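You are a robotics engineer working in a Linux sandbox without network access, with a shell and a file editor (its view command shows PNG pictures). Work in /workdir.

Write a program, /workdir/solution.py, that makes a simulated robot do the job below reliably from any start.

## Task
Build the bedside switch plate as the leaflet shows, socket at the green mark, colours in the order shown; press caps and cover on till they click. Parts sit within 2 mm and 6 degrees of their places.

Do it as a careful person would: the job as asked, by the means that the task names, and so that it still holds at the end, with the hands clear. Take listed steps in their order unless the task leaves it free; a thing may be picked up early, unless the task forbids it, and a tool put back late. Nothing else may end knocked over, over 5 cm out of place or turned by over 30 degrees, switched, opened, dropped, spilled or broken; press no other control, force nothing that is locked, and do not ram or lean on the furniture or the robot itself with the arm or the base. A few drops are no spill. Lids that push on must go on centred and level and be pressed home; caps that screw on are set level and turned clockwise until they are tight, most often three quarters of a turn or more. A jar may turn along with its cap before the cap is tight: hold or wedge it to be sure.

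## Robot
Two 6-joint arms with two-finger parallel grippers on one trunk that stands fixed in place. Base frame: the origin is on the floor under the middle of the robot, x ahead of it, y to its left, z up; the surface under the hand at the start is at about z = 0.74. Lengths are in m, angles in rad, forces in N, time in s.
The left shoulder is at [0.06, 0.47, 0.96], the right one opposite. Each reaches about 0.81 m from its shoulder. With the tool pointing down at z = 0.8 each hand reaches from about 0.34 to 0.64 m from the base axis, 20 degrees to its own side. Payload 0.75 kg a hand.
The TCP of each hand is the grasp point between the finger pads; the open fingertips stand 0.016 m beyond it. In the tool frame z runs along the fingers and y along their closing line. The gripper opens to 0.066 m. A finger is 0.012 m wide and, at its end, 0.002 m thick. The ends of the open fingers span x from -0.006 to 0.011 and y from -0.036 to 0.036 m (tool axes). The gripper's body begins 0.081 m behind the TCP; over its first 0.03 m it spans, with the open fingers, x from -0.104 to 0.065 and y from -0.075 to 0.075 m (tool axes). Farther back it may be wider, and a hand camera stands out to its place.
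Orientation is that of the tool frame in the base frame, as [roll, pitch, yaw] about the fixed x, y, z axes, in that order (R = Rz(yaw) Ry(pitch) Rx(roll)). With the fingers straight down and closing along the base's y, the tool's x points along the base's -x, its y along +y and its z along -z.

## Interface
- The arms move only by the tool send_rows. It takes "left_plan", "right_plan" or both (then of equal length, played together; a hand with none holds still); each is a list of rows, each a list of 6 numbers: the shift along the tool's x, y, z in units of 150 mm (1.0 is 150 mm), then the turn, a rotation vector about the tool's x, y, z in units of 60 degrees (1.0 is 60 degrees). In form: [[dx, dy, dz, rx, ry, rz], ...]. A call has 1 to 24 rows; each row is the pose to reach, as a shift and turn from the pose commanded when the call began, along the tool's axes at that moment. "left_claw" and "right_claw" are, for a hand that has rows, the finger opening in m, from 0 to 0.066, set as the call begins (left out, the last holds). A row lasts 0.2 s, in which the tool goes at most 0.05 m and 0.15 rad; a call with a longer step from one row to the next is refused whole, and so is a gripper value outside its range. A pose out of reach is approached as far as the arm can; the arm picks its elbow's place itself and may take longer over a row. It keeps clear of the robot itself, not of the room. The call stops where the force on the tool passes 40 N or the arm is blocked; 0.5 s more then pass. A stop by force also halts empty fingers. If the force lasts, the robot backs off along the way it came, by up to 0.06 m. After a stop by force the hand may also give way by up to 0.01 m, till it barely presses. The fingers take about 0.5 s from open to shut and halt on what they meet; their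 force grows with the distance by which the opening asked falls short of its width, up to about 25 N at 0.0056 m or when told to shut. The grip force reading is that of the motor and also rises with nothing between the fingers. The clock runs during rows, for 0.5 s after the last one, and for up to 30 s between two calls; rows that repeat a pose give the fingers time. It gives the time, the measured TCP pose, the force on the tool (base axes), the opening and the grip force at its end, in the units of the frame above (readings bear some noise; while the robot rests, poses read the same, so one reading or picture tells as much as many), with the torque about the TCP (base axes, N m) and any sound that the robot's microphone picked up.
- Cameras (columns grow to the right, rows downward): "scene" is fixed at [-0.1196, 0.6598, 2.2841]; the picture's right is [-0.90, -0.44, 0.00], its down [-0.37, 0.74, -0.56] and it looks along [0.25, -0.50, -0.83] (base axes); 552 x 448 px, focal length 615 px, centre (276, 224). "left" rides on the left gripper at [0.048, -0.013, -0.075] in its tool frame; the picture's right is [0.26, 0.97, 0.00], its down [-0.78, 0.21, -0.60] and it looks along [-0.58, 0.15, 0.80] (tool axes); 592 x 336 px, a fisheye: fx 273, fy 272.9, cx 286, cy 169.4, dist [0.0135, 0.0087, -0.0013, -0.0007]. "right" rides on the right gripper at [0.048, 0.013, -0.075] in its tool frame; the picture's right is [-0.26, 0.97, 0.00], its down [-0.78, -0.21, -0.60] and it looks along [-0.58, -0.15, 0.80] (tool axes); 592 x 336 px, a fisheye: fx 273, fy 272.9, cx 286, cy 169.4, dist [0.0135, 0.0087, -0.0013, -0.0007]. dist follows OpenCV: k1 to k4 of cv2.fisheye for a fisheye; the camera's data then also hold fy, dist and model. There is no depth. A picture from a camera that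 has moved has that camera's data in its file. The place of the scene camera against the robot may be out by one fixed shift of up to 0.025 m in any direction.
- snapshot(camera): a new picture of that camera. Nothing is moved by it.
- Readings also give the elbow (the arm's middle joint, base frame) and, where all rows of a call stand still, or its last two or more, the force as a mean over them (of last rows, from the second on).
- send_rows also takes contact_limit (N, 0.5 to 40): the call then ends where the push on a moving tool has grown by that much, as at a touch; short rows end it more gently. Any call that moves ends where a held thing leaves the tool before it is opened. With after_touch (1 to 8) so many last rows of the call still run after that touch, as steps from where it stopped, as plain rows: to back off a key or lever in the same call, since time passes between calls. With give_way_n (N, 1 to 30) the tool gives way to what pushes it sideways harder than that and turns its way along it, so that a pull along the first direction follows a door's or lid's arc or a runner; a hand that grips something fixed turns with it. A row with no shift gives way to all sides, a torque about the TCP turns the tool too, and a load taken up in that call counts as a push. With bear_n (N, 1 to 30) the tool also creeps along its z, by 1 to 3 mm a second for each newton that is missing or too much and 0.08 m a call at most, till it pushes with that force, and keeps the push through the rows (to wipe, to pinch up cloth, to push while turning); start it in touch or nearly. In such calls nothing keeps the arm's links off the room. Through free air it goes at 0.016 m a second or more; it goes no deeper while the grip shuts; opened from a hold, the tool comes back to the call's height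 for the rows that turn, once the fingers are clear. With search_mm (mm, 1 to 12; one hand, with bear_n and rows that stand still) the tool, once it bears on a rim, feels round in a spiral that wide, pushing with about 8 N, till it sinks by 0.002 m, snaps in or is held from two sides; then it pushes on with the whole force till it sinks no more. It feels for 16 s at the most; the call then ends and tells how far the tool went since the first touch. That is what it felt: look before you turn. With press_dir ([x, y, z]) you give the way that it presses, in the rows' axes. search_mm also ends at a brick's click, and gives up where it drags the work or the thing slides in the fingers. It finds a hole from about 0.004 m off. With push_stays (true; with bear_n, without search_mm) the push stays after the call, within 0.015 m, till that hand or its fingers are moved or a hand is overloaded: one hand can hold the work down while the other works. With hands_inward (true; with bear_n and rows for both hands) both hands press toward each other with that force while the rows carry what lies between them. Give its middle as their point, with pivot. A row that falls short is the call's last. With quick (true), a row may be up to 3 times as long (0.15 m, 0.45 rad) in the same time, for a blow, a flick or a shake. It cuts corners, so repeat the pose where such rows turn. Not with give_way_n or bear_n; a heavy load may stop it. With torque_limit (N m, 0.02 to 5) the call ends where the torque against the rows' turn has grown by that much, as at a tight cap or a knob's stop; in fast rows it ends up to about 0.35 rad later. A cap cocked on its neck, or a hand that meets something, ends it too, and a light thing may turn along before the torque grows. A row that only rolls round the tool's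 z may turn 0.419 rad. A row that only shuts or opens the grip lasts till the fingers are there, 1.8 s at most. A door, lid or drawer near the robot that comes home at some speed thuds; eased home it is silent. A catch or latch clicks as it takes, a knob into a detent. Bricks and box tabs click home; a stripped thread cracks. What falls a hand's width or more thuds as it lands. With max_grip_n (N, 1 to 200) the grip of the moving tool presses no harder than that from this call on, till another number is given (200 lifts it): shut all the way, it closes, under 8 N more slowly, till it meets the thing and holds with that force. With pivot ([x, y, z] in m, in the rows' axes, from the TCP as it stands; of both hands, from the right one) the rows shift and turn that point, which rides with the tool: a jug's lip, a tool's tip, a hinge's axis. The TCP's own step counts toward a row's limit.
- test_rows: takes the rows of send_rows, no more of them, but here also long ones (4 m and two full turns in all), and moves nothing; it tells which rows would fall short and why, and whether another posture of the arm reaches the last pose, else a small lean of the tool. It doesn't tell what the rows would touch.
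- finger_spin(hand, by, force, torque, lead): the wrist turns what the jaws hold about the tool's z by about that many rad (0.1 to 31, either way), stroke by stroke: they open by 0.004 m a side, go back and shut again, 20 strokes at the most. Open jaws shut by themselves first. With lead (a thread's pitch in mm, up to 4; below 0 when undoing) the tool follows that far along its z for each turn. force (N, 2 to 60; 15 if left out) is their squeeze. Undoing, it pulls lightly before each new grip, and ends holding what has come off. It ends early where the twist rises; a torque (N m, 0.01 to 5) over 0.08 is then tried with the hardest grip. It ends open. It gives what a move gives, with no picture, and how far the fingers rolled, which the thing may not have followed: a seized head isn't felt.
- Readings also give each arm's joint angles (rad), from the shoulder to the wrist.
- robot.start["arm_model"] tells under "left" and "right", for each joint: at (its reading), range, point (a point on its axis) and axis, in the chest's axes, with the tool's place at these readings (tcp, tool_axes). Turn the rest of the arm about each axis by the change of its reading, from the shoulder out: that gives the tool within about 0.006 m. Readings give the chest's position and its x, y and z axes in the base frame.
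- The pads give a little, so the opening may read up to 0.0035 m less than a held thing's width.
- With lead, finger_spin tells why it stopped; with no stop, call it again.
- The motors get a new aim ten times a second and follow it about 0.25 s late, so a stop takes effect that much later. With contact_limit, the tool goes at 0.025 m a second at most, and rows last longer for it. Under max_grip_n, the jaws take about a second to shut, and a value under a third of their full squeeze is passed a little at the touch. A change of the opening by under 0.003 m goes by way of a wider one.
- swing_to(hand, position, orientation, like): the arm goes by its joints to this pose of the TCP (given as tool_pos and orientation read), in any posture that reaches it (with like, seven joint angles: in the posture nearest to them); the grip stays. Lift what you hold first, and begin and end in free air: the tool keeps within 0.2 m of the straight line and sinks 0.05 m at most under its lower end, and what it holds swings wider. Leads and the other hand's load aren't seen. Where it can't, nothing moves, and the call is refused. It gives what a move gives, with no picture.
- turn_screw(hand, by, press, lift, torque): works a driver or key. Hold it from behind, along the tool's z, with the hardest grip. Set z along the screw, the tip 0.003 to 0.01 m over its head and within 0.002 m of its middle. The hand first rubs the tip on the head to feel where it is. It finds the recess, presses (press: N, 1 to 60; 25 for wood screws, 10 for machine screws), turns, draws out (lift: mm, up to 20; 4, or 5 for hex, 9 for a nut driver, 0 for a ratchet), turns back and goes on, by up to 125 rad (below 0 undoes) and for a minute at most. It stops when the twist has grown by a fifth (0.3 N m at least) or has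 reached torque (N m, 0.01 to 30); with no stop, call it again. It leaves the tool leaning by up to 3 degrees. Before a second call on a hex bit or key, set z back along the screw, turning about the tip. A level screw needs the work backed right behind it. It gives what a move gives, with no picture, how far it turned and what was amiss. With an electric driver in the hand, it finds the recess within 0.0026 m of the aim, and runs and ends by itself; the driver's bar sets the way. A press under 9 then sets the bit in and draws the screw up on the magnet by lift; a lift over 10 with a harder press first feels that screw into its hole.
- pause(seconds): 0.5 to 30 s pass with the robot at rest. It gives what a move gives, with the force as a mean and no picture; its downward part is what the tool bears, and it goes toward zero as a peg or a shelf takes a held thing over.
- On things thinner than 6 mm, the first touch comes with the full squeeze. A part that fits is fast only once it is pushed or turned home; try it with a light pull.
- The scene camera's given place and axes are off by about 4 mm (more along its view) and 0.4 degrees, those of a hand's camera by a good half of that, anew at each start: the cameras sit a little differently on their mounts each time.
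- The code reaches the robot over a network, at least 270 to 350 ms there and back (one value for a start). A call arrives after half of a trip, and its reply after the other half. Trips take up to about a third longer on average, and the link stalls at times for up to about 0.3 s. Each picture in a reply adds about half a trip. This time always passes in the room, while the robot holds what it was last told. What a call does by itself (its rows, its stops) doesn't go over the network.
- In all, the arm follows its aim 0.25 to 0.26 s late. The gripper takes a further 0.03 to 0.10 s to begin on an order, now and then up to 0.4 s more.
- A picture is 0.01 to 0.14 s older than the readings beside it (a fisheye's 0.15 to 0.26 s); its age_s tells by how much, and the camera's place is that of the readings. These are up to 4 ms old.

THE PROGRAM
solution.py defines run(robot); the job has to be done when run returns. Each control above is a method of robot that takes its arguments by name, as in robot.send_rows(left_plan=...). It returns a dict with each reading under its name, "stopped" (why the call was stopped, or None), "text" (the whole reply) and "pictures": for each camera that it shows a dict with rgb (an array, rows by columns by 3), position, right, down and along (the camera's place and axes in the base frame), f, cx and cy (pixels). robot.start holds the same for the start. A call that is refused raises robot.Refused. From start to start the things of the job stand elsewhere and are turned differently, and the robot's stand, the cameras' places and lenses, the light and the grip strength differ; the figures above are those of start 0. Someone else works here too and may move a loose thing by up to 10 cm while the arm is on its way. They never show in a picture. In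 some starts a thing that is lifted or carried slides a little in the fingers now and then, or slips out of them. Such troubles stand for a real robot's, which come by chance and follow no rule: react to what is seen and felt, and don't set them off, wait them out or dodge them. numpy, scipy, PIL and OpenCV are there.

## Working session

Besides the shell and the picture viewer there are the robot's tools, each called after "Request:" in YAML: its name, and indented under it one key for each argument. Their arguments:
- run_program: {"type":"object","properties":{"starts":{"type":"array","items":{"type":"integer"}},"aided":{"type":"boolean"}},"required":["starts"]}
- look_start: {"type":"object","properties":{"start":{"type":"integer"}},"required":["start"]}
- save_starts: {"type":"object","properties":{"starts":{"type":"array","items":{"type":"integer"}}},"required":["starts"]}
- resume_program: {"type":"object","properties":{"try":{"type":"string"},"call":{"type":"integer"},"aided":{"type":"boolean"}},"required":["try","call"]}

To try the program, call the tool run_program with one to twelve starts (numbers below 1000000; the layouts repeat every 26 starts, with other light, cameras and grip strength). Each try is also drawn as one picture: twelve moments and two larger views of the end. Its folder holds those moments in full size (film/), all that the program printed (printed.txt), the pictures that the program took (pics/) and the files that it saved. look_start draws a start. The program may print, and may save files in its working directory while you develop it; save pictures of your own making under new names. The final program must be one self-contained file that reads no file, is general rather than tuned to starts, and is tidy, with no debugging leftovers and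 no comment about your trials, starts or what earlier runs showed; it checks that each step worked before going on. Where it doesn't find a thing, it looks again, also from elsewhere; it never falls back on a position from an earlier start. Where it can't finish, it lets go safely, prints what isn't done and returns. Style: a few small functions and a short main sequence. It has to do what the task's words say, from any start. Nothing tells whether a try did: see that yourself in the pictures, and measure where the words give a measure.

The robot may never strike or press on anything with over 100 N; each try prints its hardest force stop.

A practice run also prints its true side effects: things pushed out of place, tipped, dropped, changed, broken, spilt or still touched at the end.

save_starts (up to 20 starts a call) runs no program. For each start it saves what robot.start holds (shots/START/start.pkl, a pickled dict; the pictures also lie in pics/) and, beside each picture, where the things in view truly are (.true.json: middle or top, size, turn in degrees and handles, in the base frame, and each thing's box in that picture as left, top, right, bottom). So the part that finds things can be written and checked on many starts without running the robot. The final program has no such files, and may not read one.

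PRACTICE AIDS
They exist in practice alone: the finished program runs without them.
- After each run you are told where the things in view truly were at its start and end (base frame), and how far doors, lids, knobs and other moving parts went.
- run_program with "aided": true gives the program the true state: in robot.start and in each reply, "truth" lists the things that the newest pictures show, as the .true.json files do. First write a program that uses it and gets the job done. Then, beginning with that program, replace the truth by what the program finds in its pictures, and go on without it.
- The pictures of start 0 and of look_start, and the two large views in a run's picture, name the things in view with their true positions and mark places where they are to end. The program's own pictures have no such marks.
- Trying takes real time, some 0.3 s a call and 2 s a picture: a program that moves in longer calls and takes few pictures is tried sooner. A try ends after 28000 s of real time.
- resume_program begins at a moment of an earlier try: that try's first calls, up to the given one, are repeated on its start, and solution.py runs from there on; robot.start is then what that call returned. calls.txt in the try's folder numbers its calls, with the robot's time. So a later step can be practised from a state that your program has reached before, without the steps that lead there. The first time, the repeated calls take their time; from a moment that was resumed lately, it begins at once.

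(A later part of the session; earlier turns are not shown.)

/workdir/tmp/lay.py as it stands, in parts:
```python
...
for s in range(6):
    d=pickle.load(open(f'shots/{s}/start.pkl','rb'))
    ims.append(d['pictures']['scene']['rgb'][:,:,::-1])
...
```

Request:
run_program:
  starts: [0]
  aided: true

```text
start 0: the program ran to its end; ended at 36 s after 31 calls; force stops 0; side effects: none; picture: runs/003_start0/film.png
truly, at the start (base frame, m): grid frame middle [0.321, -0.034, 0.754], turned -89.0 degrees; wide socket module middle [0.576, -0.003, 0.757], turned -110.0 degrees; pilot lamp module middle [0.507, -0.001, 0.757], turned -91.0 degrees; switch module middle [0.486, 0.063, 0.757], turned -85.0 degrees; switch module middle [0.423, 0.041, 0.757], turned -85.0 degrees; switch module middle [0.435, 0.176, 0.757], turned -83.0 degrees; switch module middle [0.366, 0.131, 0.757], turned -49.0 degrees; switch module middle [0.511, 0.136, 0.757], turned -89.0 degrees; socket face middle [0.488, -0.482, 0.746], turned -101.0 degrees; orange lens middle [0.42, -0.453, 0.746], turned -91.0 degrees; red rocker middle [0.407, -0.535, 0.746], turned -84.0 degrees; black rocker middle [0.488, -0.427, 0.746], turned -97.0 degrees; white rocker middle [0.263, -0.499, 0.746], turned -116.0 degrees; blue rocker middle [0.536, -0.553, 0.746], turned -100.0 degrees; black rocker middle [0.428, -0.372, 0.746], turned -124.0 degrees; cover plate middle [0.324, -0.332, 0.757], turned -92.0 degrees
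truly, at the end (base frame, m): grid frame middle [0.321, -0.034, 0.754], turned -89.0 degrees; wide socket module middle [0.576, -0.003, 0.757], turned -110.0 degrees; pilot lamp module middle [0.507, -0.001, 0.757], turned -91.0 degrees; switch module middle [0.486, 0.063, 0.757], turned -85.0 degrees; switch module middle [0.423, 0.041, 0.757], turned -85.0 degrees; switch module middle [0.435, 0.176, 0.757], turned -83.0 degrees; switch module middle [0.366, 0.131, 0.757], turned -49.0 degrees; switch module middle [0.511, 0.136, 0.757], turned -89.0 degrees; socket face middle [0.488, -0.482, 0.746], turned -101.0 degrees; orange lens middle [0.42, -0.453, 0.746], turned -91.0 degrees; red rocker middle [0.407, -0.535, 0.746], turned -84.0 degrees; black rocker middle [0.488, -0.427, 0.746], turned -97.0 degrees; white rocker middle [0.263, -0.499, 0.746], turned -116.0 degrees; blue rocker middle [0.536, -0.553, 0.746], turned -100.0 degrees; black rocker middle [0.428, -0.372, 0.746], turned -124.0 degrees; cover plate middle [0.324, -0.332, 0.757], turned -92.0 degrees
truly, parts that move: blue dispenser pump head slides from 0 (shut) to 11 (open) mm: -0 at the start, -0 to -0 on the way, -0 at the end
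0.3961, 1.2459]
right_tool_pos: [0.3283, -0.3877, 1.0099]
right_orientation: [3.14, -0.009, -3.14]
right_contact_force: [2.2, 0.8, 2.1]
right_moment: [-0.12, 0.21, -0.03]
right_opening: 0.066
right_grasp_force: 0.1
right_joint angles: [0.295, -0.236, 0.0, 1.995, 0.003, 1.393, 0.293]
right_elbow: [0.0481, -0.4741, 1.2661]
left joints allow a turn about the tool's z of: [3.665, -2.269]
chest position: [-0.0, -0.0, 0.96]
chest axes: [[1.0, 0.0, 0.0], [0.0, 1.0, 0.0], [0.0, 0.0, 1.0]]
right go [ 0.5 -0.2  1. ] err mm [-4.  -1.  -0.5] deg [-0.4653  0.8051  0.0407] f [-10.7  -8.5  -2.2] open 0.066 None t 4.3 []
dict_keys(['stopped', 'text', 'taken', 'truth', 'pictures']) taken
right go [ 0.62 -0.08  0.98] err mm [-40.6 -41.3  11.5] deg [-0.1176 -0.5344 -3.5629] f [-4. -3.  2.] open 0.066 None t 6.8 []
right go [ 0.57 -0.08  0.88] err mm [-41.1 -40.4 -15.8] deg [-2.0019  1.7873 -3.3919] f [17.8 13.6 -2.5] open 0.066 None t 8.8 []
right go [ 0.62 -0.17  0.98] err mm [-43.9 -40.4 -19.6] deg [-1.6356  1.9007 -3.261 ] f [ 0.3 -0.3 -6.9] open 0.066 None t 10.8 []
right go [ 0.57 -0.17  0.88] err mm [-45.3 -41.8 -11. ] deg [-1.5081  1.806  -3.3969] f [15.2  9.5 -3. ] open 0.066 None t 12.6 []
right go [ 0.62 -0.26  0.98] err mm [-51.3 -41.6 -12.5] deg [-1.1503  1.9755 -3.2655] f [ 0.6 -0.5 -6.9] open 0.066 None t 14.7 []
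right go [ 0.57 -0.26  0.88] err mm [-50.6 -42.4  -5. ] deg [-0.9191  1.5472 -3.3272] f [13.1  4.6 -2.5] open 0.066 None t 16.5 []
right go [ 0.45 -0.18  0.92] err mm [-46.  -32.5   7.9] deg [-0.3173 -0.5683 -3.0198] f [-12.6  -7.8  -2.7] open 0.066 None t 18.9 []
right go [ 0.45 -0.26  0.84] err mm [-49.9 -28.9  -1.4] deg [-0.9581  1.7474 -3.2844] f [10.1  6.1 -4.1] open 0.066 None t 20.8 []
right go [ 0.4  -0.45  0.9 ] err mm [-60.8 -26.1   4.3] deg [ 0.1053  0.513  -3.1283] f [ 9.8  0.  -2.5] open 0.066 None t 23.2 []
right go [ 0.45 -0.45  0.8 ] err mm [-67.3 -30.5  11.3] deg [ 0.1597  0.3968 -3.1857] f [-7.8  0.9  2.4] open 0.066 None t 24.6 []
right go [ 0.35 -0.38  0.82] err mm [-58.  -27.3   2.5] deg [-0.0673  0.8046 -3.4137] f [ 9.2  2.7 -3.7] open 0.066 None t 26.6 []
left go [0.45 0.04 0.83] err mm [0.9 3.8 4.9] deg [-0.7216  0.114   0.092 ] f [-17.4  18.9  -0.7] open 0.066 None t 29.2 []
left go [0.45 0.04 0.83] err mm [ 1.9 -1.1  4.9] deg [-0.6357  0.0672  0.3767] f [-16.6  18.6   0.3] open 0.066 None t 32.1 []
left go [0.33 0.   0.82] err mm [  0.6   2.6 -14.1] deg [ 1.0102  0.7993 -0.3275] f [ 11.5 -20.3  -3.8] open 0.066 None t 35.0 []
```

```bash
cd /workdir; ls runs/003_start0 runs/003_start0/*/; head -c 2500 runs/003_start0/printed.txt; cat runs/003_start0/calls.txt | cut -c1-300; cat > tmp/mont.py <<'E'
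import sys,cv2,numpy as np
out,sc,nc=sys.argv[1],float(sys.argv[2]),int(sys.argv[3])
ims=[]
for f in sys.argv[4:]:
    im=cv2.imread(f)
    if im.shape[:2]==(336,592): im=im[::-1,::-1]
    im=cv2.resize(im,None,fx=sc,fy=sc,interpolation=cv2.INTER_CUBIC if sc>1 else cv2.INTER_AREA)
    cv2.putText(im,f.split('/')[-1],(5,15),0,0.5,(0,255,255),1)
    ims.append(im)
h=max(i.shape[0] for i in ims);w=max(i.shape[1] for i in ims)
nr=-(-len(ims)//nc)
M=np.zeros((nr*h,nc*w,3),np.uint8)
for k,i in enumerate(ims): M[k//nc*h:k//nc*h+i.shape[0],k%nc*w:k%nc*w+i.shape[1]]=i
cv2.imwrite(out,M)
E
python3 tmp/mont.py tmp/a.png 1.0 3 runs/003_start0/pics/*_right.png
```

```text
runs/003_start0:
calls.txt
film
film.png
log.pkl
pics
printed.txt
solution.py

runs/003_start0/film/:
00_0s.png
01_5s.png
02_5s.png
03_11s.png
04_16s.png
05_16s.png
06_23s.png
07_23s.png
08_29s.png
09_35s.png
10_35s.png
11_36s.png

runs/003_start0/pics/:
000_left.json
000_left.png
000_right.json
000_right.png
000_scene.json
000_scene.png
003_right.json
003_right.png
004_scene.json
004_scene.png
006_right.json
006_right.png
008_right.json
008_right.png
011_right.json
011_right.png
013_right.json
013_right.png
015_right.json
015_right.png
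018_right.json
018_right.png
020_right.json
020_right.png
022_right.json
022_right.png
026_right.json
026_right.png
028_right.json
028_right.png
031_left.json
031_left.png
033_left.json
033_left.png
036_left.json
036_left.png
['Refused', 'start']
left go [0.35 0.2  0.98] err mm [ 0.  -1.  -6.2] deg [ 0.206   0.8021 -0.0248] f [ 10.5 -10.3   3.2] open 0.066 None t 2.1 []
t: 2.1
left_tool_pos: [0.35, 0.199, 0.9738]
left_orientation: [3.138, -0.014, -3.142]
left_contact_force: [10.5, -10.3, 3.2]
left_moment: [0.29, 0.24, -0.02]
left_opening: 0.066
left_grasp_force: 0.1
left_joint angles: [0.747, 0.166, 0.0, 1.648, 0.007, 1.34, 0.745]
left_elbow: [0.139, 0.3961, 1.2459]
right_tool_pos: [0.3283, -0.3877, 1.0099]
right_orientation: [3.14, -0.009, -3.14]
right_contact_force: [2.2, 0.8, 2.1]
right_moment: [-0.12, 0.21, -0.03]
right_opening: 0.066
right_grasp_force: 0.1
right_joint angles: [0.295, -0.236, 0.0, 1.995, 0.003, 1.393, 0.293]
right_elbow: [0.0481, -0.4741, 1.2661]
left joints allow a turn about the tool's z of: [3.665, -2.269]
chest position: [-0.0, -0.0, 0.96]
chest axes: [[1.0, 0.0, 0.0], [0.0, 1.0, 0.0], [0.0, 0.0, 1.0]]
right go [ 0.5 -0.2  1. ] err mm [-4.  -1.  -0.5] deg [-0.4653  0.8051  0.0407] f [-10.7  -8.5  -2.2] open 0.066 None t 4.3 []
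dict_keys(['stopped', 'text', 'taken', 'truth', 'pictures']) taken
right go [ 0.62 -0.08  0.98] err mm [-40.6 -41.3  11.5] deg [-0.1176 -0.5344 -3.5629] f [-4. -3.  2.] open 0.066 None t 6.8 []
right go [ 0.57 -0.08  0.88] err mm [-41.1 -40.4 -15.8] deg [-2.0019  1.7873 -3.3919] f [17.8 13.6 -2.5] open 0.066 None t 8.8 []
right go [ 0.62 -0.17  0.98] err mm [-43.9 -40.4 -19.6] deg [-1.6356  1.9007 -3.261 ] f [ 0.3 -0.3 -6.9] open 0.066 None t 10.8 []
right go [ 0.57 -0.17  0.88] err mm [-45.3 -41.8 -11. ] deg [-1.5081  1.806  -3.3969] f [15.2  9.5 -3. ] open 0.066 None t 12.6 []
right go [ 0.62 -0.26  0.98] err mm [-51.3 -41.6 -12.5] deg [-1.1503  1.9755 -3.2655] f [ 0.6 -0.5 -6.9] open 0.066 None t 14.7 []
right go [ 0.57 -0.26  0.88] err mm [-50.6 -42.4  -5. ] deg [-0.9191  1.5472 -3.3272] f [13.1  4.6 -2.5] open 0.066 None t 16.5 []
right go [ 0.45 -0.18  0.92] err mm [-46.  -32.5   7.9] deg [-0.3173 -0.5683 -3.0198] f [-12.6  -7.8  -2.7] open 0.066 None t 18.9 []
right go [ 0.45 -0.26  0.84] err mm [-49.9 -28.9  -1.4] deg [-0.9581  1.7474 -3.2844] f [10.1  6.1 -4.1] open 0.066 None t 20.8 []
right go [ 0.4  -0.45  0.9 ] err mm [-60.8 -26.1   4.3] deg [ 0.1053  0.513  -3.1283] f [ 9.8  0.  -2.5] open 0.066 None t 23.2 []
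right go [ 0.45 -0.45  0.8 ] err mm [-67.3 -30.5  11.3] deg [ 0.1597  0.3968 -3.1857] f [-7.8  0.9  2.4] open 0.066 None t 24.6 []
right go [ 0.35 -0.38  0.82] err mm [-58.  -27.3   2.5] deg [-0.0673  0.8046 -31 2.1 s send_rows
2 4.3 s send_rows
3 4.6 s snapshot
4 5.0 s snapshot
5 6.8 s send_rows
6 7.1 s snapshot
7 8.8 s send_rows
8 9.1 s snapshot
9 10.8 s send_rows
10 11.1 s snapshot
11 12.6 s send_rows
12 12.9 s snapshot
13 14.7 s send_rows
14 15.0 s snapshot
15 16.5 s send_rows
16 16.8 s snapshot
17 18.9 s send_rows
18 19.2 s snapshot
19 20.8 s send_rows
20 21.0 s snapshot
21 23.2 s send_rows
22 24.6 s send_rows
23 24.9 s snapshot
24 26.6 s send_rows
25 26.9 s snapshot
26 29.2 s send_rows
27 29.5 s snapshot
28 32.1 s send_rows
29 32.4 s snapshot
30 35.0 s send_rows
31 35.2 s snapshot
```

View /workdir/tmp/a.png

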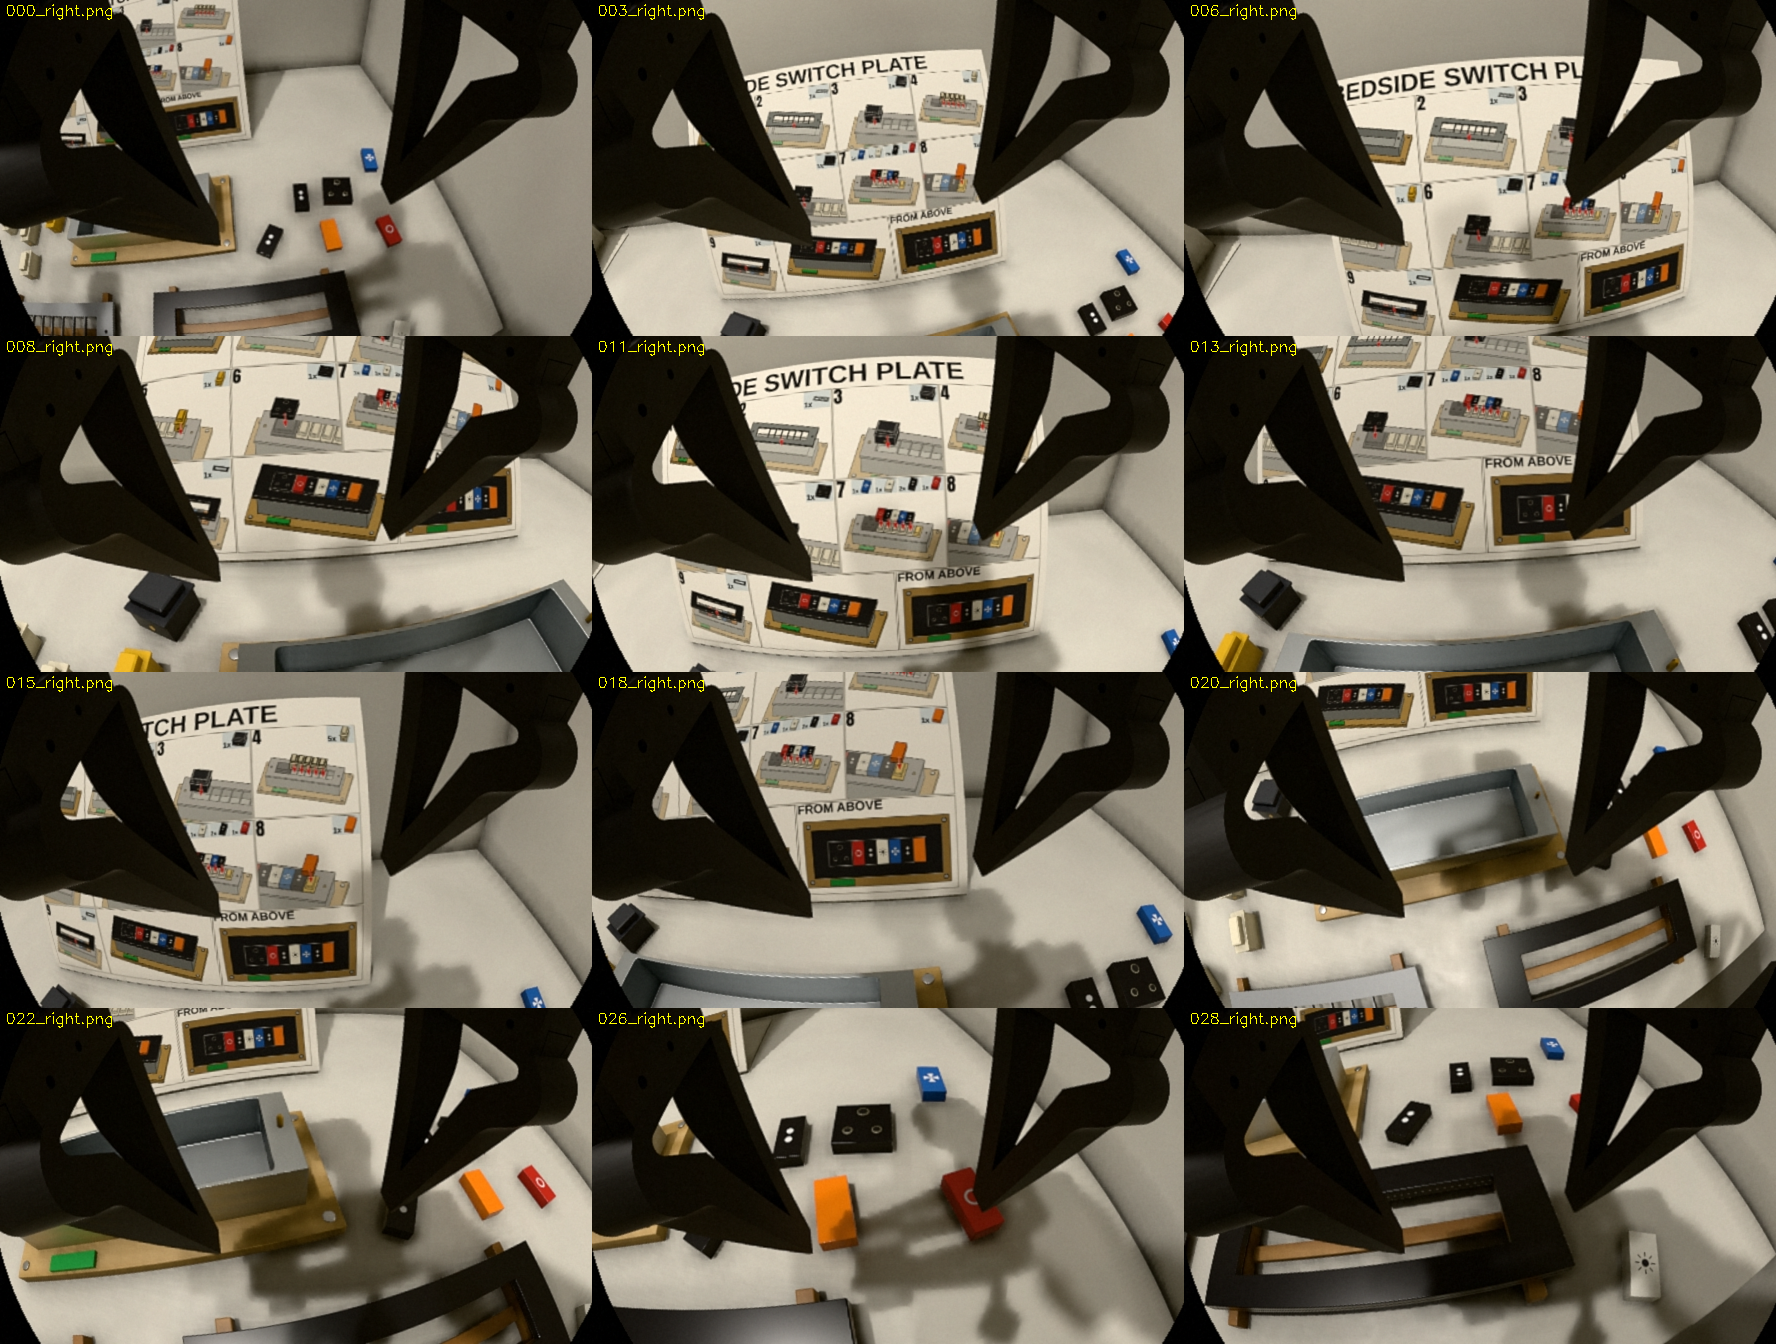

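```bash
cd /workdir; cat > tmp/crop.py <<'E'
import sys,cv2,numpy as np
# out scale ncols file:x0,y0,x1,y1 (in the turned picture)
out,sc,nc=sys.argv[1],float(sys.argv[2]),int(sys.argv[3])
ims=[]
for a in sys.argv[4:]:
    f,b=a.split(':'); x0,y0,x1,y1=map(int,b.split(','))
    im=cv2.imread(f)
    if im.shape[:2]==(336,592): im=im[::-1,::-1]
    im=cv2.resize(im[y0:y1,x0:x1],None,fx=sc,fy=sc,interpolation=cv2.INTER_CUBIC)
    ims.append(im)
h=max(i.shape[0] for i in ims);w=max(i.shape[1] for i in ims)
nr=-(-len(ims)//nc)
M=np.zeros((nr*h,nc*w,3),np.uint8)
for k,i in enumerate(ims): M[k//nc*h:k//nc*h+i.shape[0],k%nc*w:k%nc*w+i.shape[1]]=i
cv2.imwrite(out,M)
E
P=runs/003_start0/pics
python3 tmp/crop.py tmp/a.png 3.3 2 $P/006_right.png:150,70,420,330 $P/011_right.png:130,30,400,310 $P/015_right.png:150,40,400,320 $P/018_right.png:140,0,400,240
python3 tmp/mont.py tmp/b.png 1.6 2 $P/03*_left.png $P/004_scene.png
python3 - <<'E'
import pickle
L=pickle.load(open('/workdir/runs/003_start0/log.pkl','rb'))
r=L[-1][2]
print(r['truth'])
print({k:v for k,v in r['pictures']['left'].items() if k!='rgb'})
E
```

```text
[{'name': 'grid frame', 'centre': [0.321, -0.034, 0.754], 'size': [0.23, 0.08, 0.005], 'yaw': -89.0, 'tilt': 0, 'foot_top_z': [0.752, 0.757]}, {'name': 'wide socket module', 'centre': [0.576, -0.003, 0.757], 'size': [0.044, 0.044, 0.035], 'yaw': -110.0, 'tilt': 0, 'foot_top_z': [0.74, 0.775]}, {'name': 'pilot lamp module', 'centre': [0.507, -0.001, 0.757], 'size': [0.022, 0.044, 0.035], 'yaw': -91.0, 'tilt': 0, 'foot_top_z': [0.74, 0.775]}, {'name': 'switch module', 'centre': [0.486, 0.063, 0.757], 'size': [0.022, 0.044, 0.035], 'yaw': -85.0, 'tilt': 0, 'foot_top_z': [0.74, 0.775]}, {'name': 'switch module', 'centre': [0.423, 0.041, 0.757], 'size': [0.022, 0.044, 0.035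], 'yaw': -85.0, 'tilt': 0, 'foot_top_z': [0.74, 0.775]}, {'name': 'switch module', 'centre': [0.435, 0.176, 0.757], 'size': [0.022, 0.044, 0.035], 'yaw': -83.0, 'tilt': 0, 'foot_top_z': [0.74, 0.775]}, {'name': 'switch module', 'centre': [0.366, 0.131, 0.757], 'size': [0.022, 0.044, 0.035], 'yaw': -49.0, 'tilt': 0, 'foot_top_z': [0.74, 0.775]}, {'name': 'switch module', 'centre': [0.511, 0.136, 0.757], 'size': [0.022, 0.044, 0.035], 'yaw': -89.0, 'tilt': 0, 'foot_top_z': [0.74, 0.775]}, {'name': 'socket face', 'centre': [0.488, -0.482, 0.746], 'size': [0.043, 0.044, 0.012], 'yaw': -101.0, 'tilt': 0, 'foot_top_z': [0.74, 0.752]}, {'name': 'orange lens', 'centre': [0.42, -0.453, 0.746], 'size': [0.021, 0.044, 0.012], 'yaw': -91.0, 'tilt': 0, 'foot_top_z': [0.74, 0.752]}, {'name': 'red rocker', 'centre': [0.407, -0.535, 0.746], 'size': [0.021, 0.044, 0.012], 'yaw': -84.0, 'tilt': 0, 'foot_top_z': [0.74, 0.752]}, {'name': 'black rocker', 'centre': [0.488, -0.427, 0.746], 'size': [0.021, 0.044, 0.012], 'yaw': -97.0, 'tilt': 0, 'foot_top_z': [0.74, 0.752]}, {'name': 'white rocker', 'centre': [0.263, -0.499, 0.746], 'size': [0.021, 0.044, 0.012], 'yaw': -116.0, 'tilt': 0, 'foot_top_z': [0.74, 0.752]}, {'name': 'blue rocker', 'centre': [0.536, -0.553, 0.746], 'size': [0.021, 0.044, 0.012], 'yaw': -100.0, 'tilt': 0, 'foot_top_z': [0.74, 0.752]}, {'name': 'black rocker', 'centre': [0.428, -0.372, 0.746], 'size': [0.021, 0.044, 0.012], 'yaw': -124.0, 'tilt': 0, 'foot_top_z': [0.74, 0.752]}, {'name': 'cover plate', 'centre': [0.324, -0.332, 0.757], 'size': [0.24, 0.09, 0.01], 'yaw': -92.0, 'tilt': 0, 'foot_top_z': [0.752, 0.762]}]
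{'position': array([ 0.2847, -0.0112,  0.8817]), 'right': array([-0.2528,  0.9673,  0.0203]), 'down': array([0.7842, 0.1926, 0.5899]), 'along': array([ 0.5667,  0.165 , -0.8072]), 'f': 273.0, 'cx': 286.0, 'cy': 169.4, 'fy': 272.9, 'dist': array([ 0.0135,  0.0087, -0.0013, -0.0007]), 'model': 'fisheye', 'age_s': 0.161}
```

View /workdir/tmp/a.png

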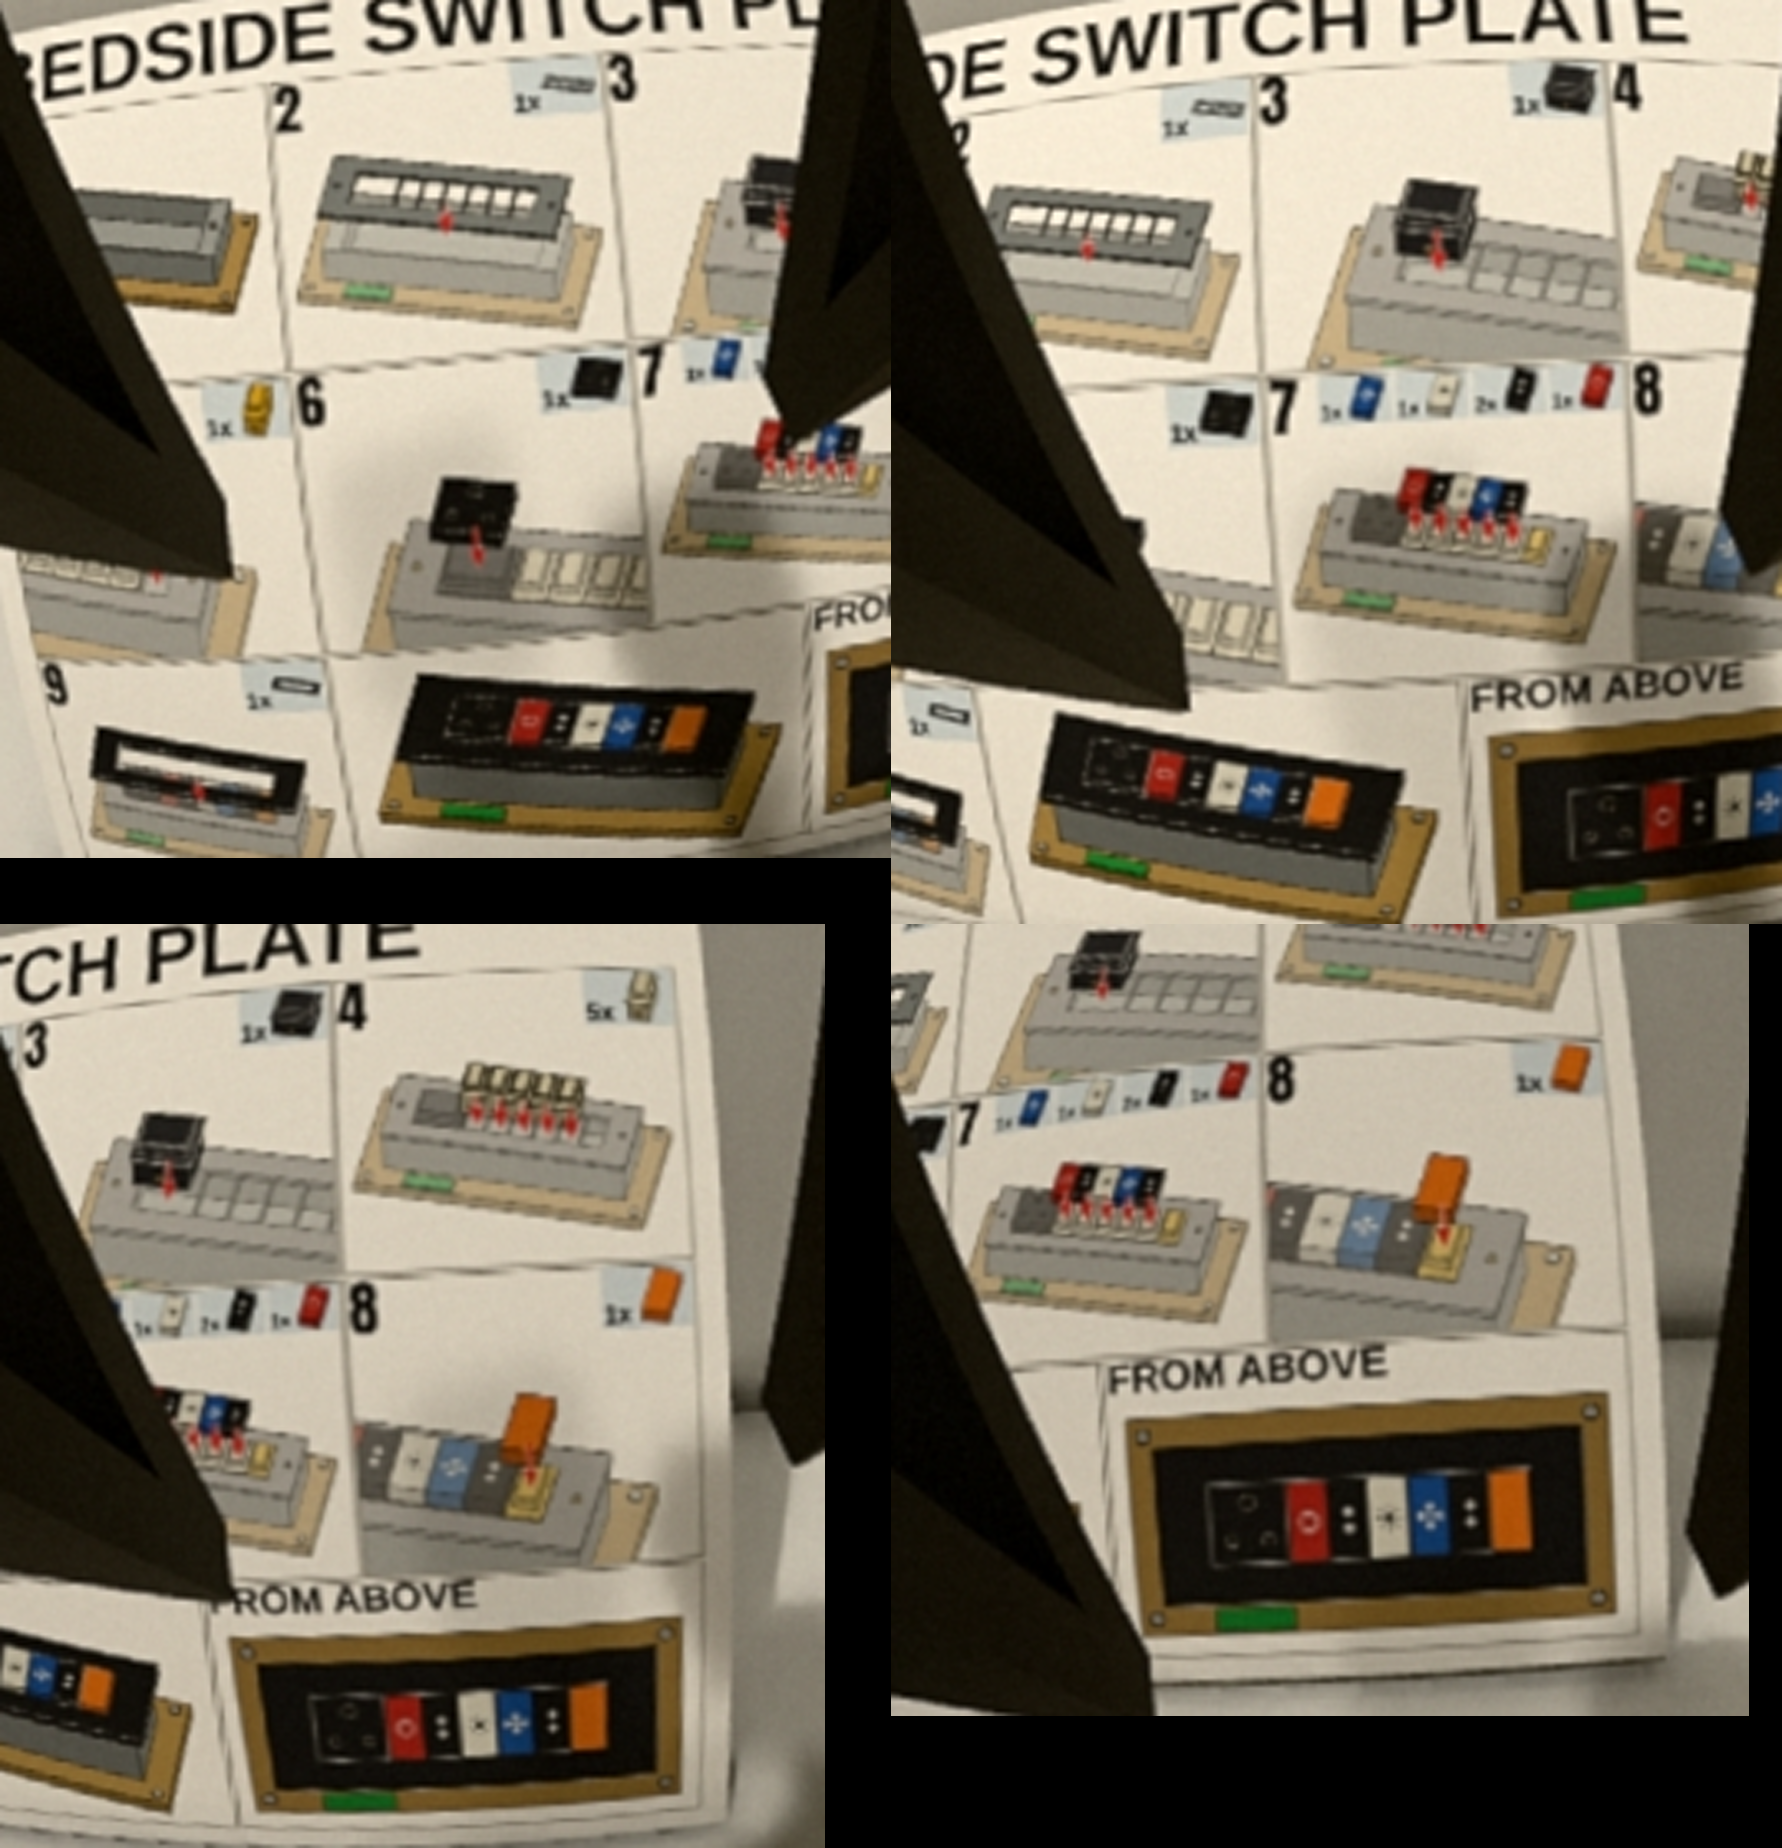

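View /workdir/tmp/b.png

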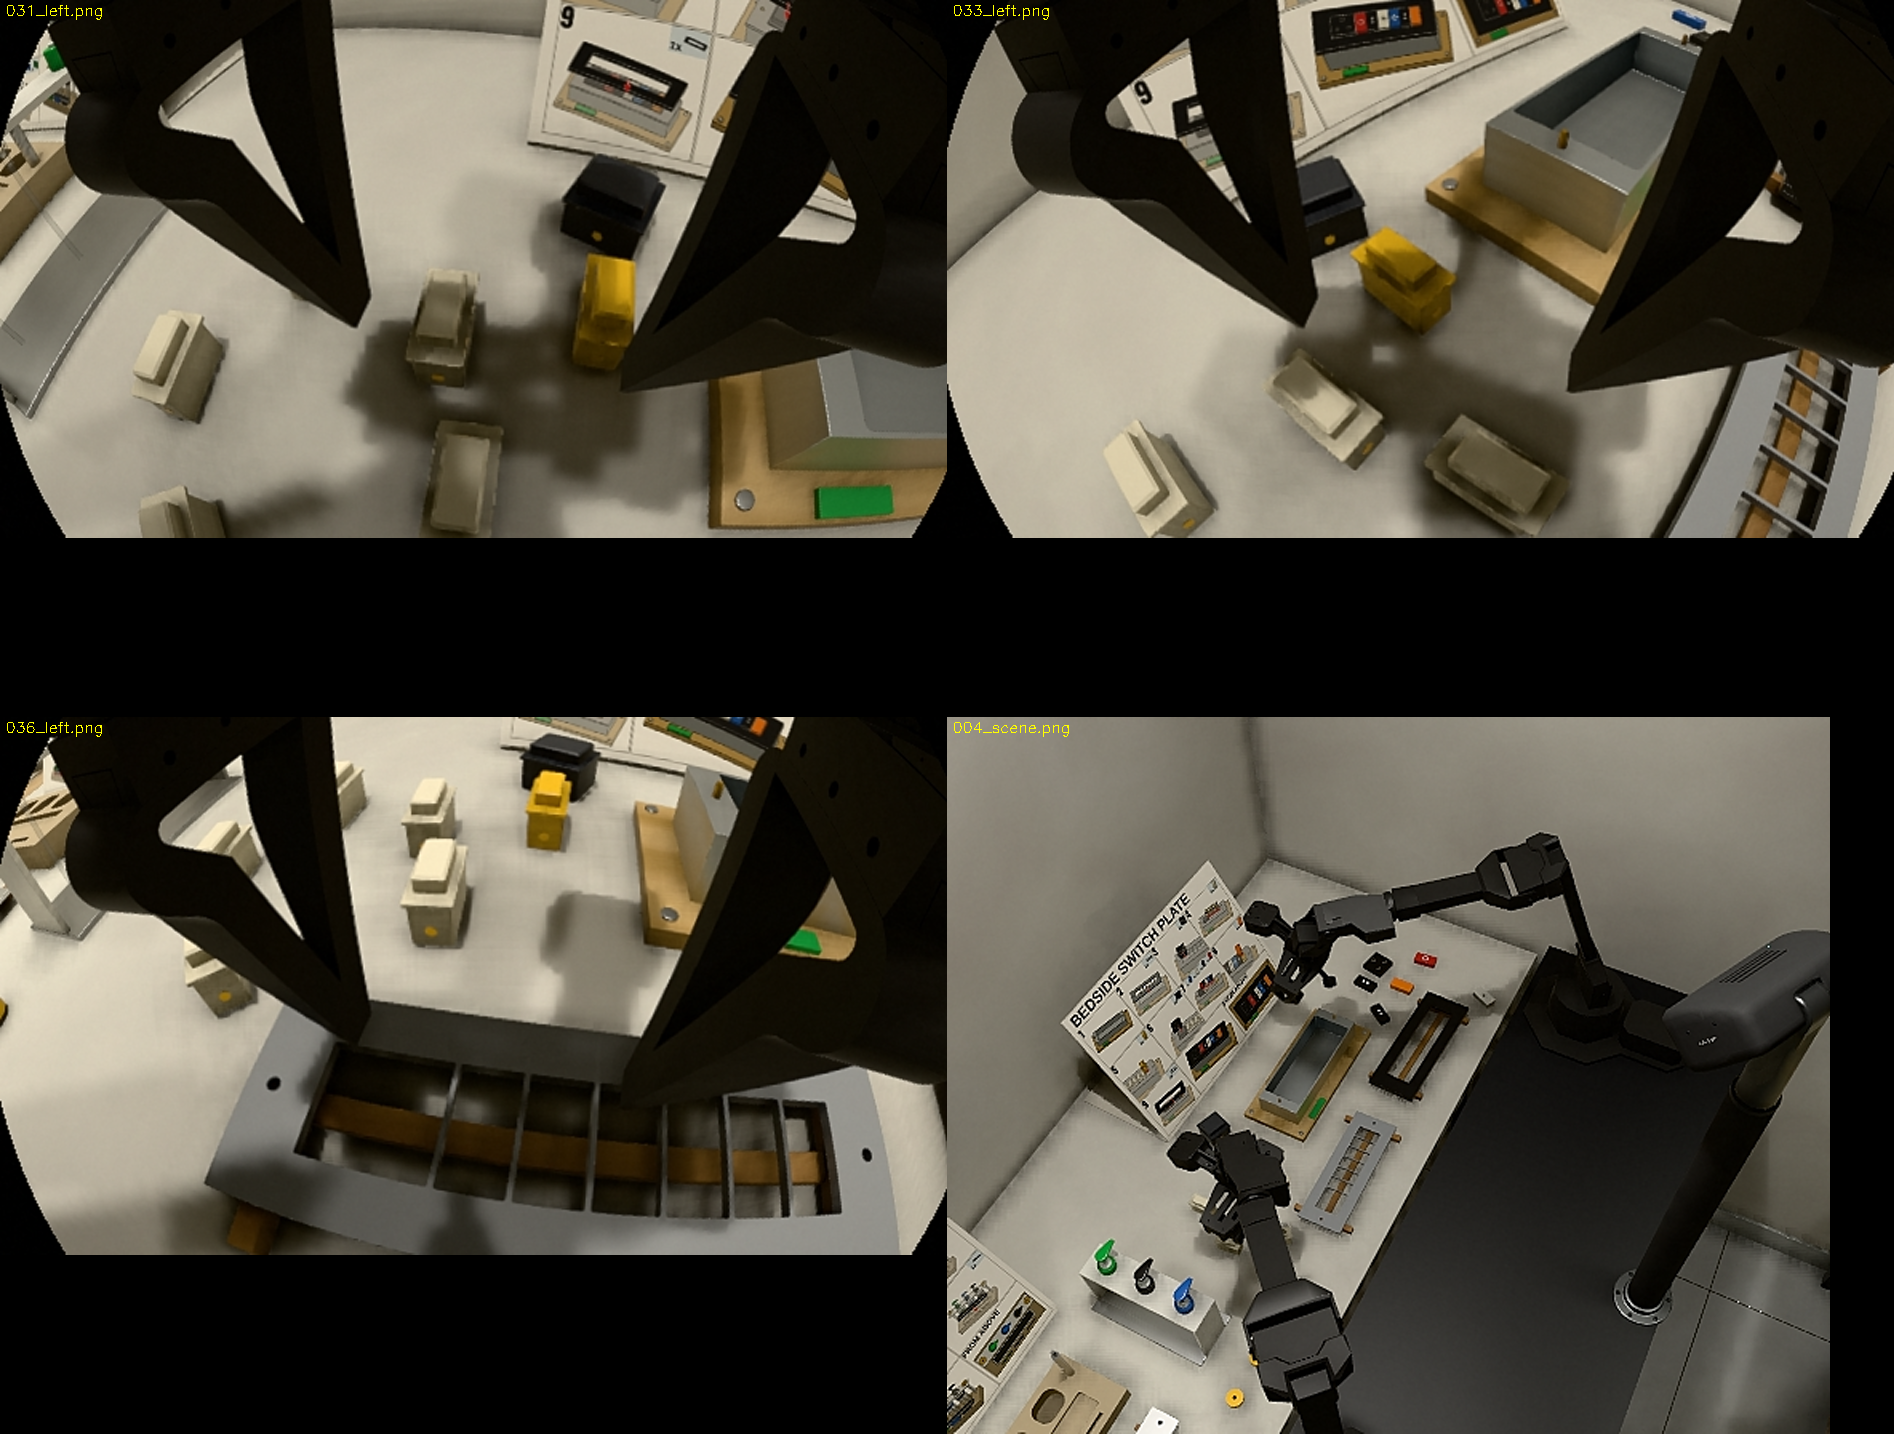

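View /workdir/runs/003_start0/film.png

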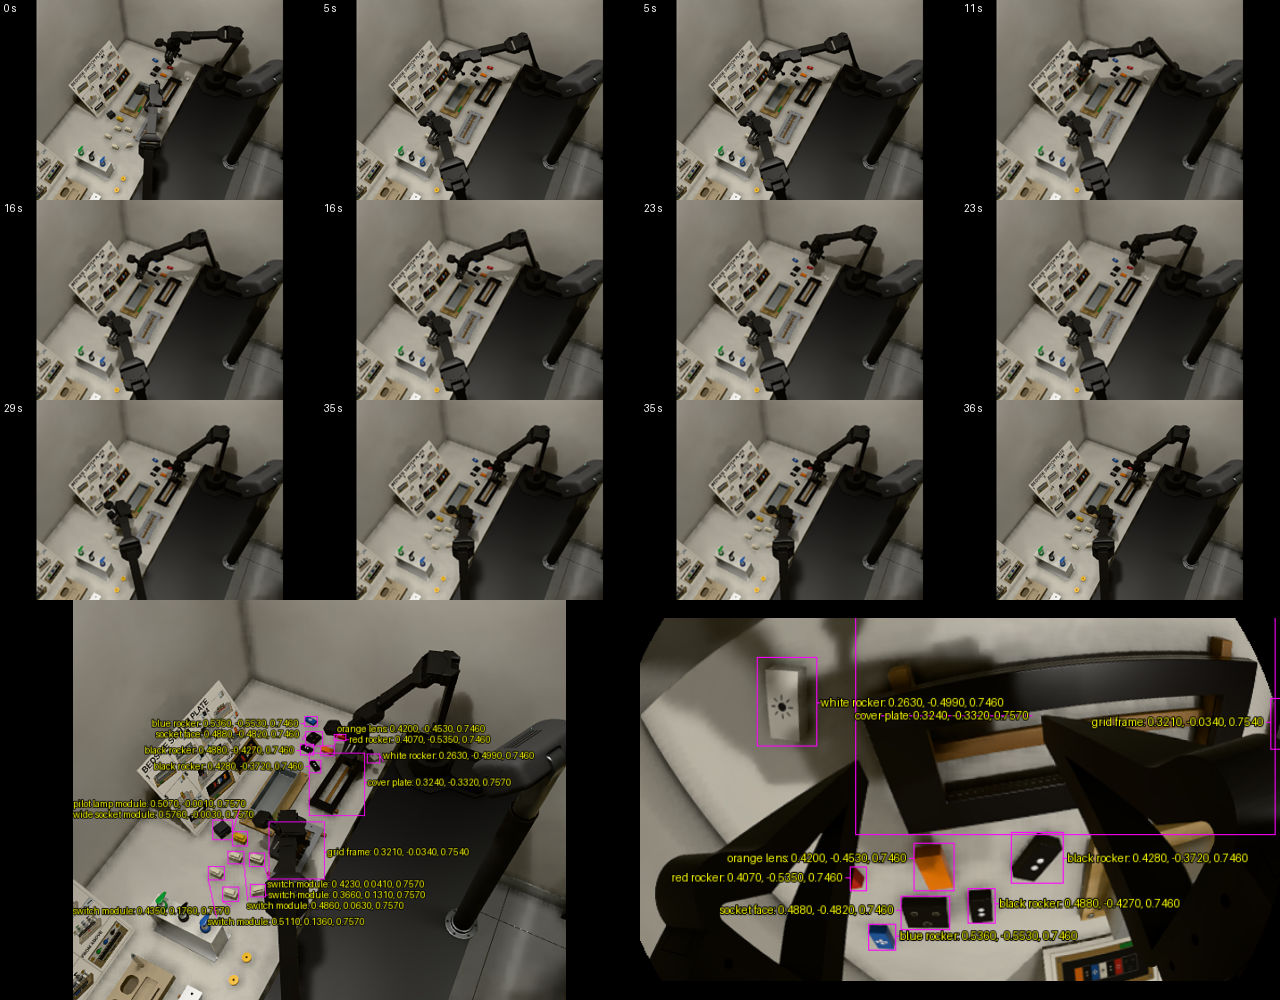

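```bash
cd /workdir; python3 - <<'E'
import pickle,cv2,numpy as np
ims=[]
for s in range(20):
    d=pickle.load(open(f'shots/{s}/start.pkl','rb'))
    p=d['pictures']['right']
    im=p['rgb'][::-1,::-1,::-1][50:280,60:400].copy()
    cv2.putText(im,str(s),(5,15),0,0.5,(0,255,255),1)
    ims.append(im)
    q=d['pictures']['scene']
    from scipy.spatial.transform import Rotation as Rot
    o=[]
    for sd in ['left','right']:
        p=d['pictures'][sd]
        R=Rot.from_euler('xyz',d[sd+'_orientation']).as_matrix()
        o+=[np.round(R.T@(p['position']-d[sd+'_tool_pos']),4),np.round(R.T@p['along'],3)]
    print(s,q['position'],q['f'],q['rgb'].shape,p['f'],p['cx'],p['cy'],p['rgb'].shape,*o,d['chest position'])
cv2.imwrite('tmp/a.png',np.vstack([np.hstack(ims[i*5:i*5+5]) for i in range(4)]))
E
```

```text
0 [-0.1196  0.6598  2.2841] 615.4 (448, 552, 3) 273.0 286.0 169.4 (336, 592, 3) [ 0.0464 -0.0125 -0.0751] [-0.577  0.153  0.803] [ 0.0474  0.0124 -0.0749] [-0.577 -0.154  0.802] [-0.0, -0.0, 0.96]
1 [-0.3448  0.8223  2.0336] 615.4 (448, 552, 3) 273.0 286.0 169.4 (336, 592, 3) [ 0.0469 -0.0122 -0.0755] [-0.578  0.154  0.801] [ 0.0474  0.0124 -0.0754] [-0.578 -0.152  0.802] [0.0001, 0.0003, 0.9601]
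2 [0.0307 0.1529 2.1013] 615.4 (448, 552, 3) 273.0 286.0 169.4 (336, 592, 3) [ 0.0486 -0.0123 -0.0754] [-0.577  0.152  0.802] [ 0.0477  0.0131 -0.0749] [-0.578 -0.154  0.801] [0.0001, 0.0001, 0.96]
3 [0.058  0.4922 1.9059] 615.4 (448, 552, 3) 273.0 286.0 169.4 (336, 592, 3) [ 0.0482 -0.0116 -0.0753] [-0.576  0.152  0.803] [ 0.0481  0.013  -0.0752] [-0.577 -0.154  0.802] [0.0001, 0.0002, 0.9601]
4 [-0.5712  1.2414  2.2029] 615.4 (448, 552, 3) 273.0 286.0 169.4 (336, 592, 3) [ 0.0479 -0.0116 -0.0752] [-0.576  0.154  0.803] [ 0.0474  0.0128 -0.0753] [-0.576 -0.152  0.803] [-0.0001, 0.0002, 0.9601]
5 [0.0399 0.8594 1.6493] 615.4 (448, 552, 3) 273.0 286.0 169.4 (336, 592, 3) [ 0.0489 -0.0131 -0.0756] [-0.576  0.154  0.803] [ 0.0483  0.013  -0.0752] [-0.577 -0.152  0.803] [-0.0001, -0.0, 0.96]
6 [-0.2648  1.0428  1.8123] 615.4 (448, 552, 3) 273.0 286.0 169.4 (336, 592, 3) [ 0.047 -0.012 -0.075] [-0.577  0.154  0.802] [ 0.0472  0.0123 -0.0749] [-0.577 -0.151  0.803] [0.0001, 0.0001, 0.96]
7 [-0.3853  1.4773  2.0757] 615.4 (448, 552, 3) 273.0 286.0 169.4 (336, 592, 3) [ 0.0469 -0.0131 -0.0753] [-0.577  0.151  0.803] [ 0.0475  0.0123 -0.0747] [-0.577 -0.154  0.802] [0.0001, 0.0001, 0.96]
8 [-0.5887  1.265   2.2091] 615.4 (448, 552, 3) 273.0 286.0 169.4 (336, 592, 3) [ 0.0469 -0.0137 -0.0755] [-0.576  0.152  0.803] [ 0.0479  0.0122 -0.075 ] [-0.577 -0.154  0.802] [-0.0001, 0.0001, 0.9601]
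9 [ 1.0280e-01 -1.2000e-03  1.7796e+00] 501.4 (448, 552, 3) 273.0 286.0 169.4 (336, 592, 3) [ 0.0468 -0.0132 -0.0753] [-0.576  0.151  0.803] [ 0.0475  0.0125 -0.0754] [-0.577 -0.154  0.802] [0.0, -0.0001, 0.96]
10 [0.1807 0.6213 1.3727] 558.9 (448, 552, 3) 273.0 286.0 169.4 (336, 592, 3) [ 0.0485 -0.0119 -0.0753] [-0.577  0.153  0.802] [ 0.0476  0.0134 -0.0752] [-0.576 -0.153  0.803] [-0.0001, 0.0001, 0.9601]
11 [-0.262   0.6543  2.2041] 615.4 (448, 552, 3) 273.0 286.0 169.4 (336, 592, 3) [ 0.0489 -0.013  -0.0757] [-0.576  0.154  0.803] [ 0.0479  0.0133 -0.075 ] [-0.577 -0.151  0.803] [-0.0, 0.0001, 0.9601]
12 [0.2303 0.3524 1.6071] 466.0 (448, 552, 3) 273.0 286.0 169.4 (336, 592, 3) [ 0.0479 -0.0141 -0.0758] [-0.577  0.153  0.802] [ 0.0482  0.0128 -0.0751] [-0.577 -0.153  0.802] [-0.0, -0.0, 0.96]
13 [0.031  0.6974 1.7723] 615.4 (448, 552, 3) 273.0 286.0 169.4 (336, 592, 3) [ 0.0479 -0.0114 -0.0755] [-0.577  0.152  0.802] [ 0.0473  0.0128 -0.0751] [-0.577 -0.152  0.802] [-0.0, 0.0001, 0.9602]
14 [0.2207 0.5587 1.4802] 531.3 (448, 552, 3) 273.0 286.0 169.4 (336, 592, 3) [ 0.0466 -0.0129 -0.0756] [-0.578  0.153  0.801] [ 0.048   0.012  -0.0747] [-0.579 -0.152  0.801] [-0.0, -0.0002, 0.96]
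15 [0.1396 0.9257 1.5358] 615.4 (448, 552, 3) 273.0 286.0 169.4 (336, 592, 3) [ 0.0477 -0.0141 -0.0752] [-0.579  0.153  0.801] [ 0.0482  0.0126 -0.075 ] [-0.578 -0.152  0.802] [0.0, -0.0, 0.9601]
16 [-0.2417  0.8164  2.0712] 615.4 (448, 552, 3) 273.0 286.0 169.4 (336, 592, 3) [ 0.0488 -0.0127 -0.0756] [-0.578  0.154  0.801] [ 0.0478  0.0133 -0.0749] [-0.577 -0.152  0.802] [-0.0, -0.0, 0.96]
17 [ 0.175  -0.4929  1.7253] 548.8 (448, 552, 3) 273.0 286.0 169.4 (336, 592, 3) [ 0.0484 -0.0125 -0.0754] [-0.577  0.152  0.803] [ 0.048   0.013  -0.0749] [-0.577 -0.152  0.802] [0.0001, -0.0, 0.96]
18 [0.1504 0.3416 1.6695] 507.8 (448, 552, 3) 273.0 286.0 169.4 (336, 592, 3) [ 0.0488 -0.0123 -0.0753] [-0.577  0.154  0.802] [ 0.0481  0.0134 -0.0752] [-0.577 -0.153  0.802] [-0.0003, 0.0, 0.9601]
19 [-0.5714  1.2962  2.1493] 615.4 (448, 552, 3) 273.0 286.0 169.4 (336, 592, 3) [ 0.0475 -0.0115 -0.0754] [-0.577  0.152  0.802] [ 0.0472  0.013  -0.0753] [-0.577 -0.155  0.802] [-0.0001, -0.0001, 0.9601]
```

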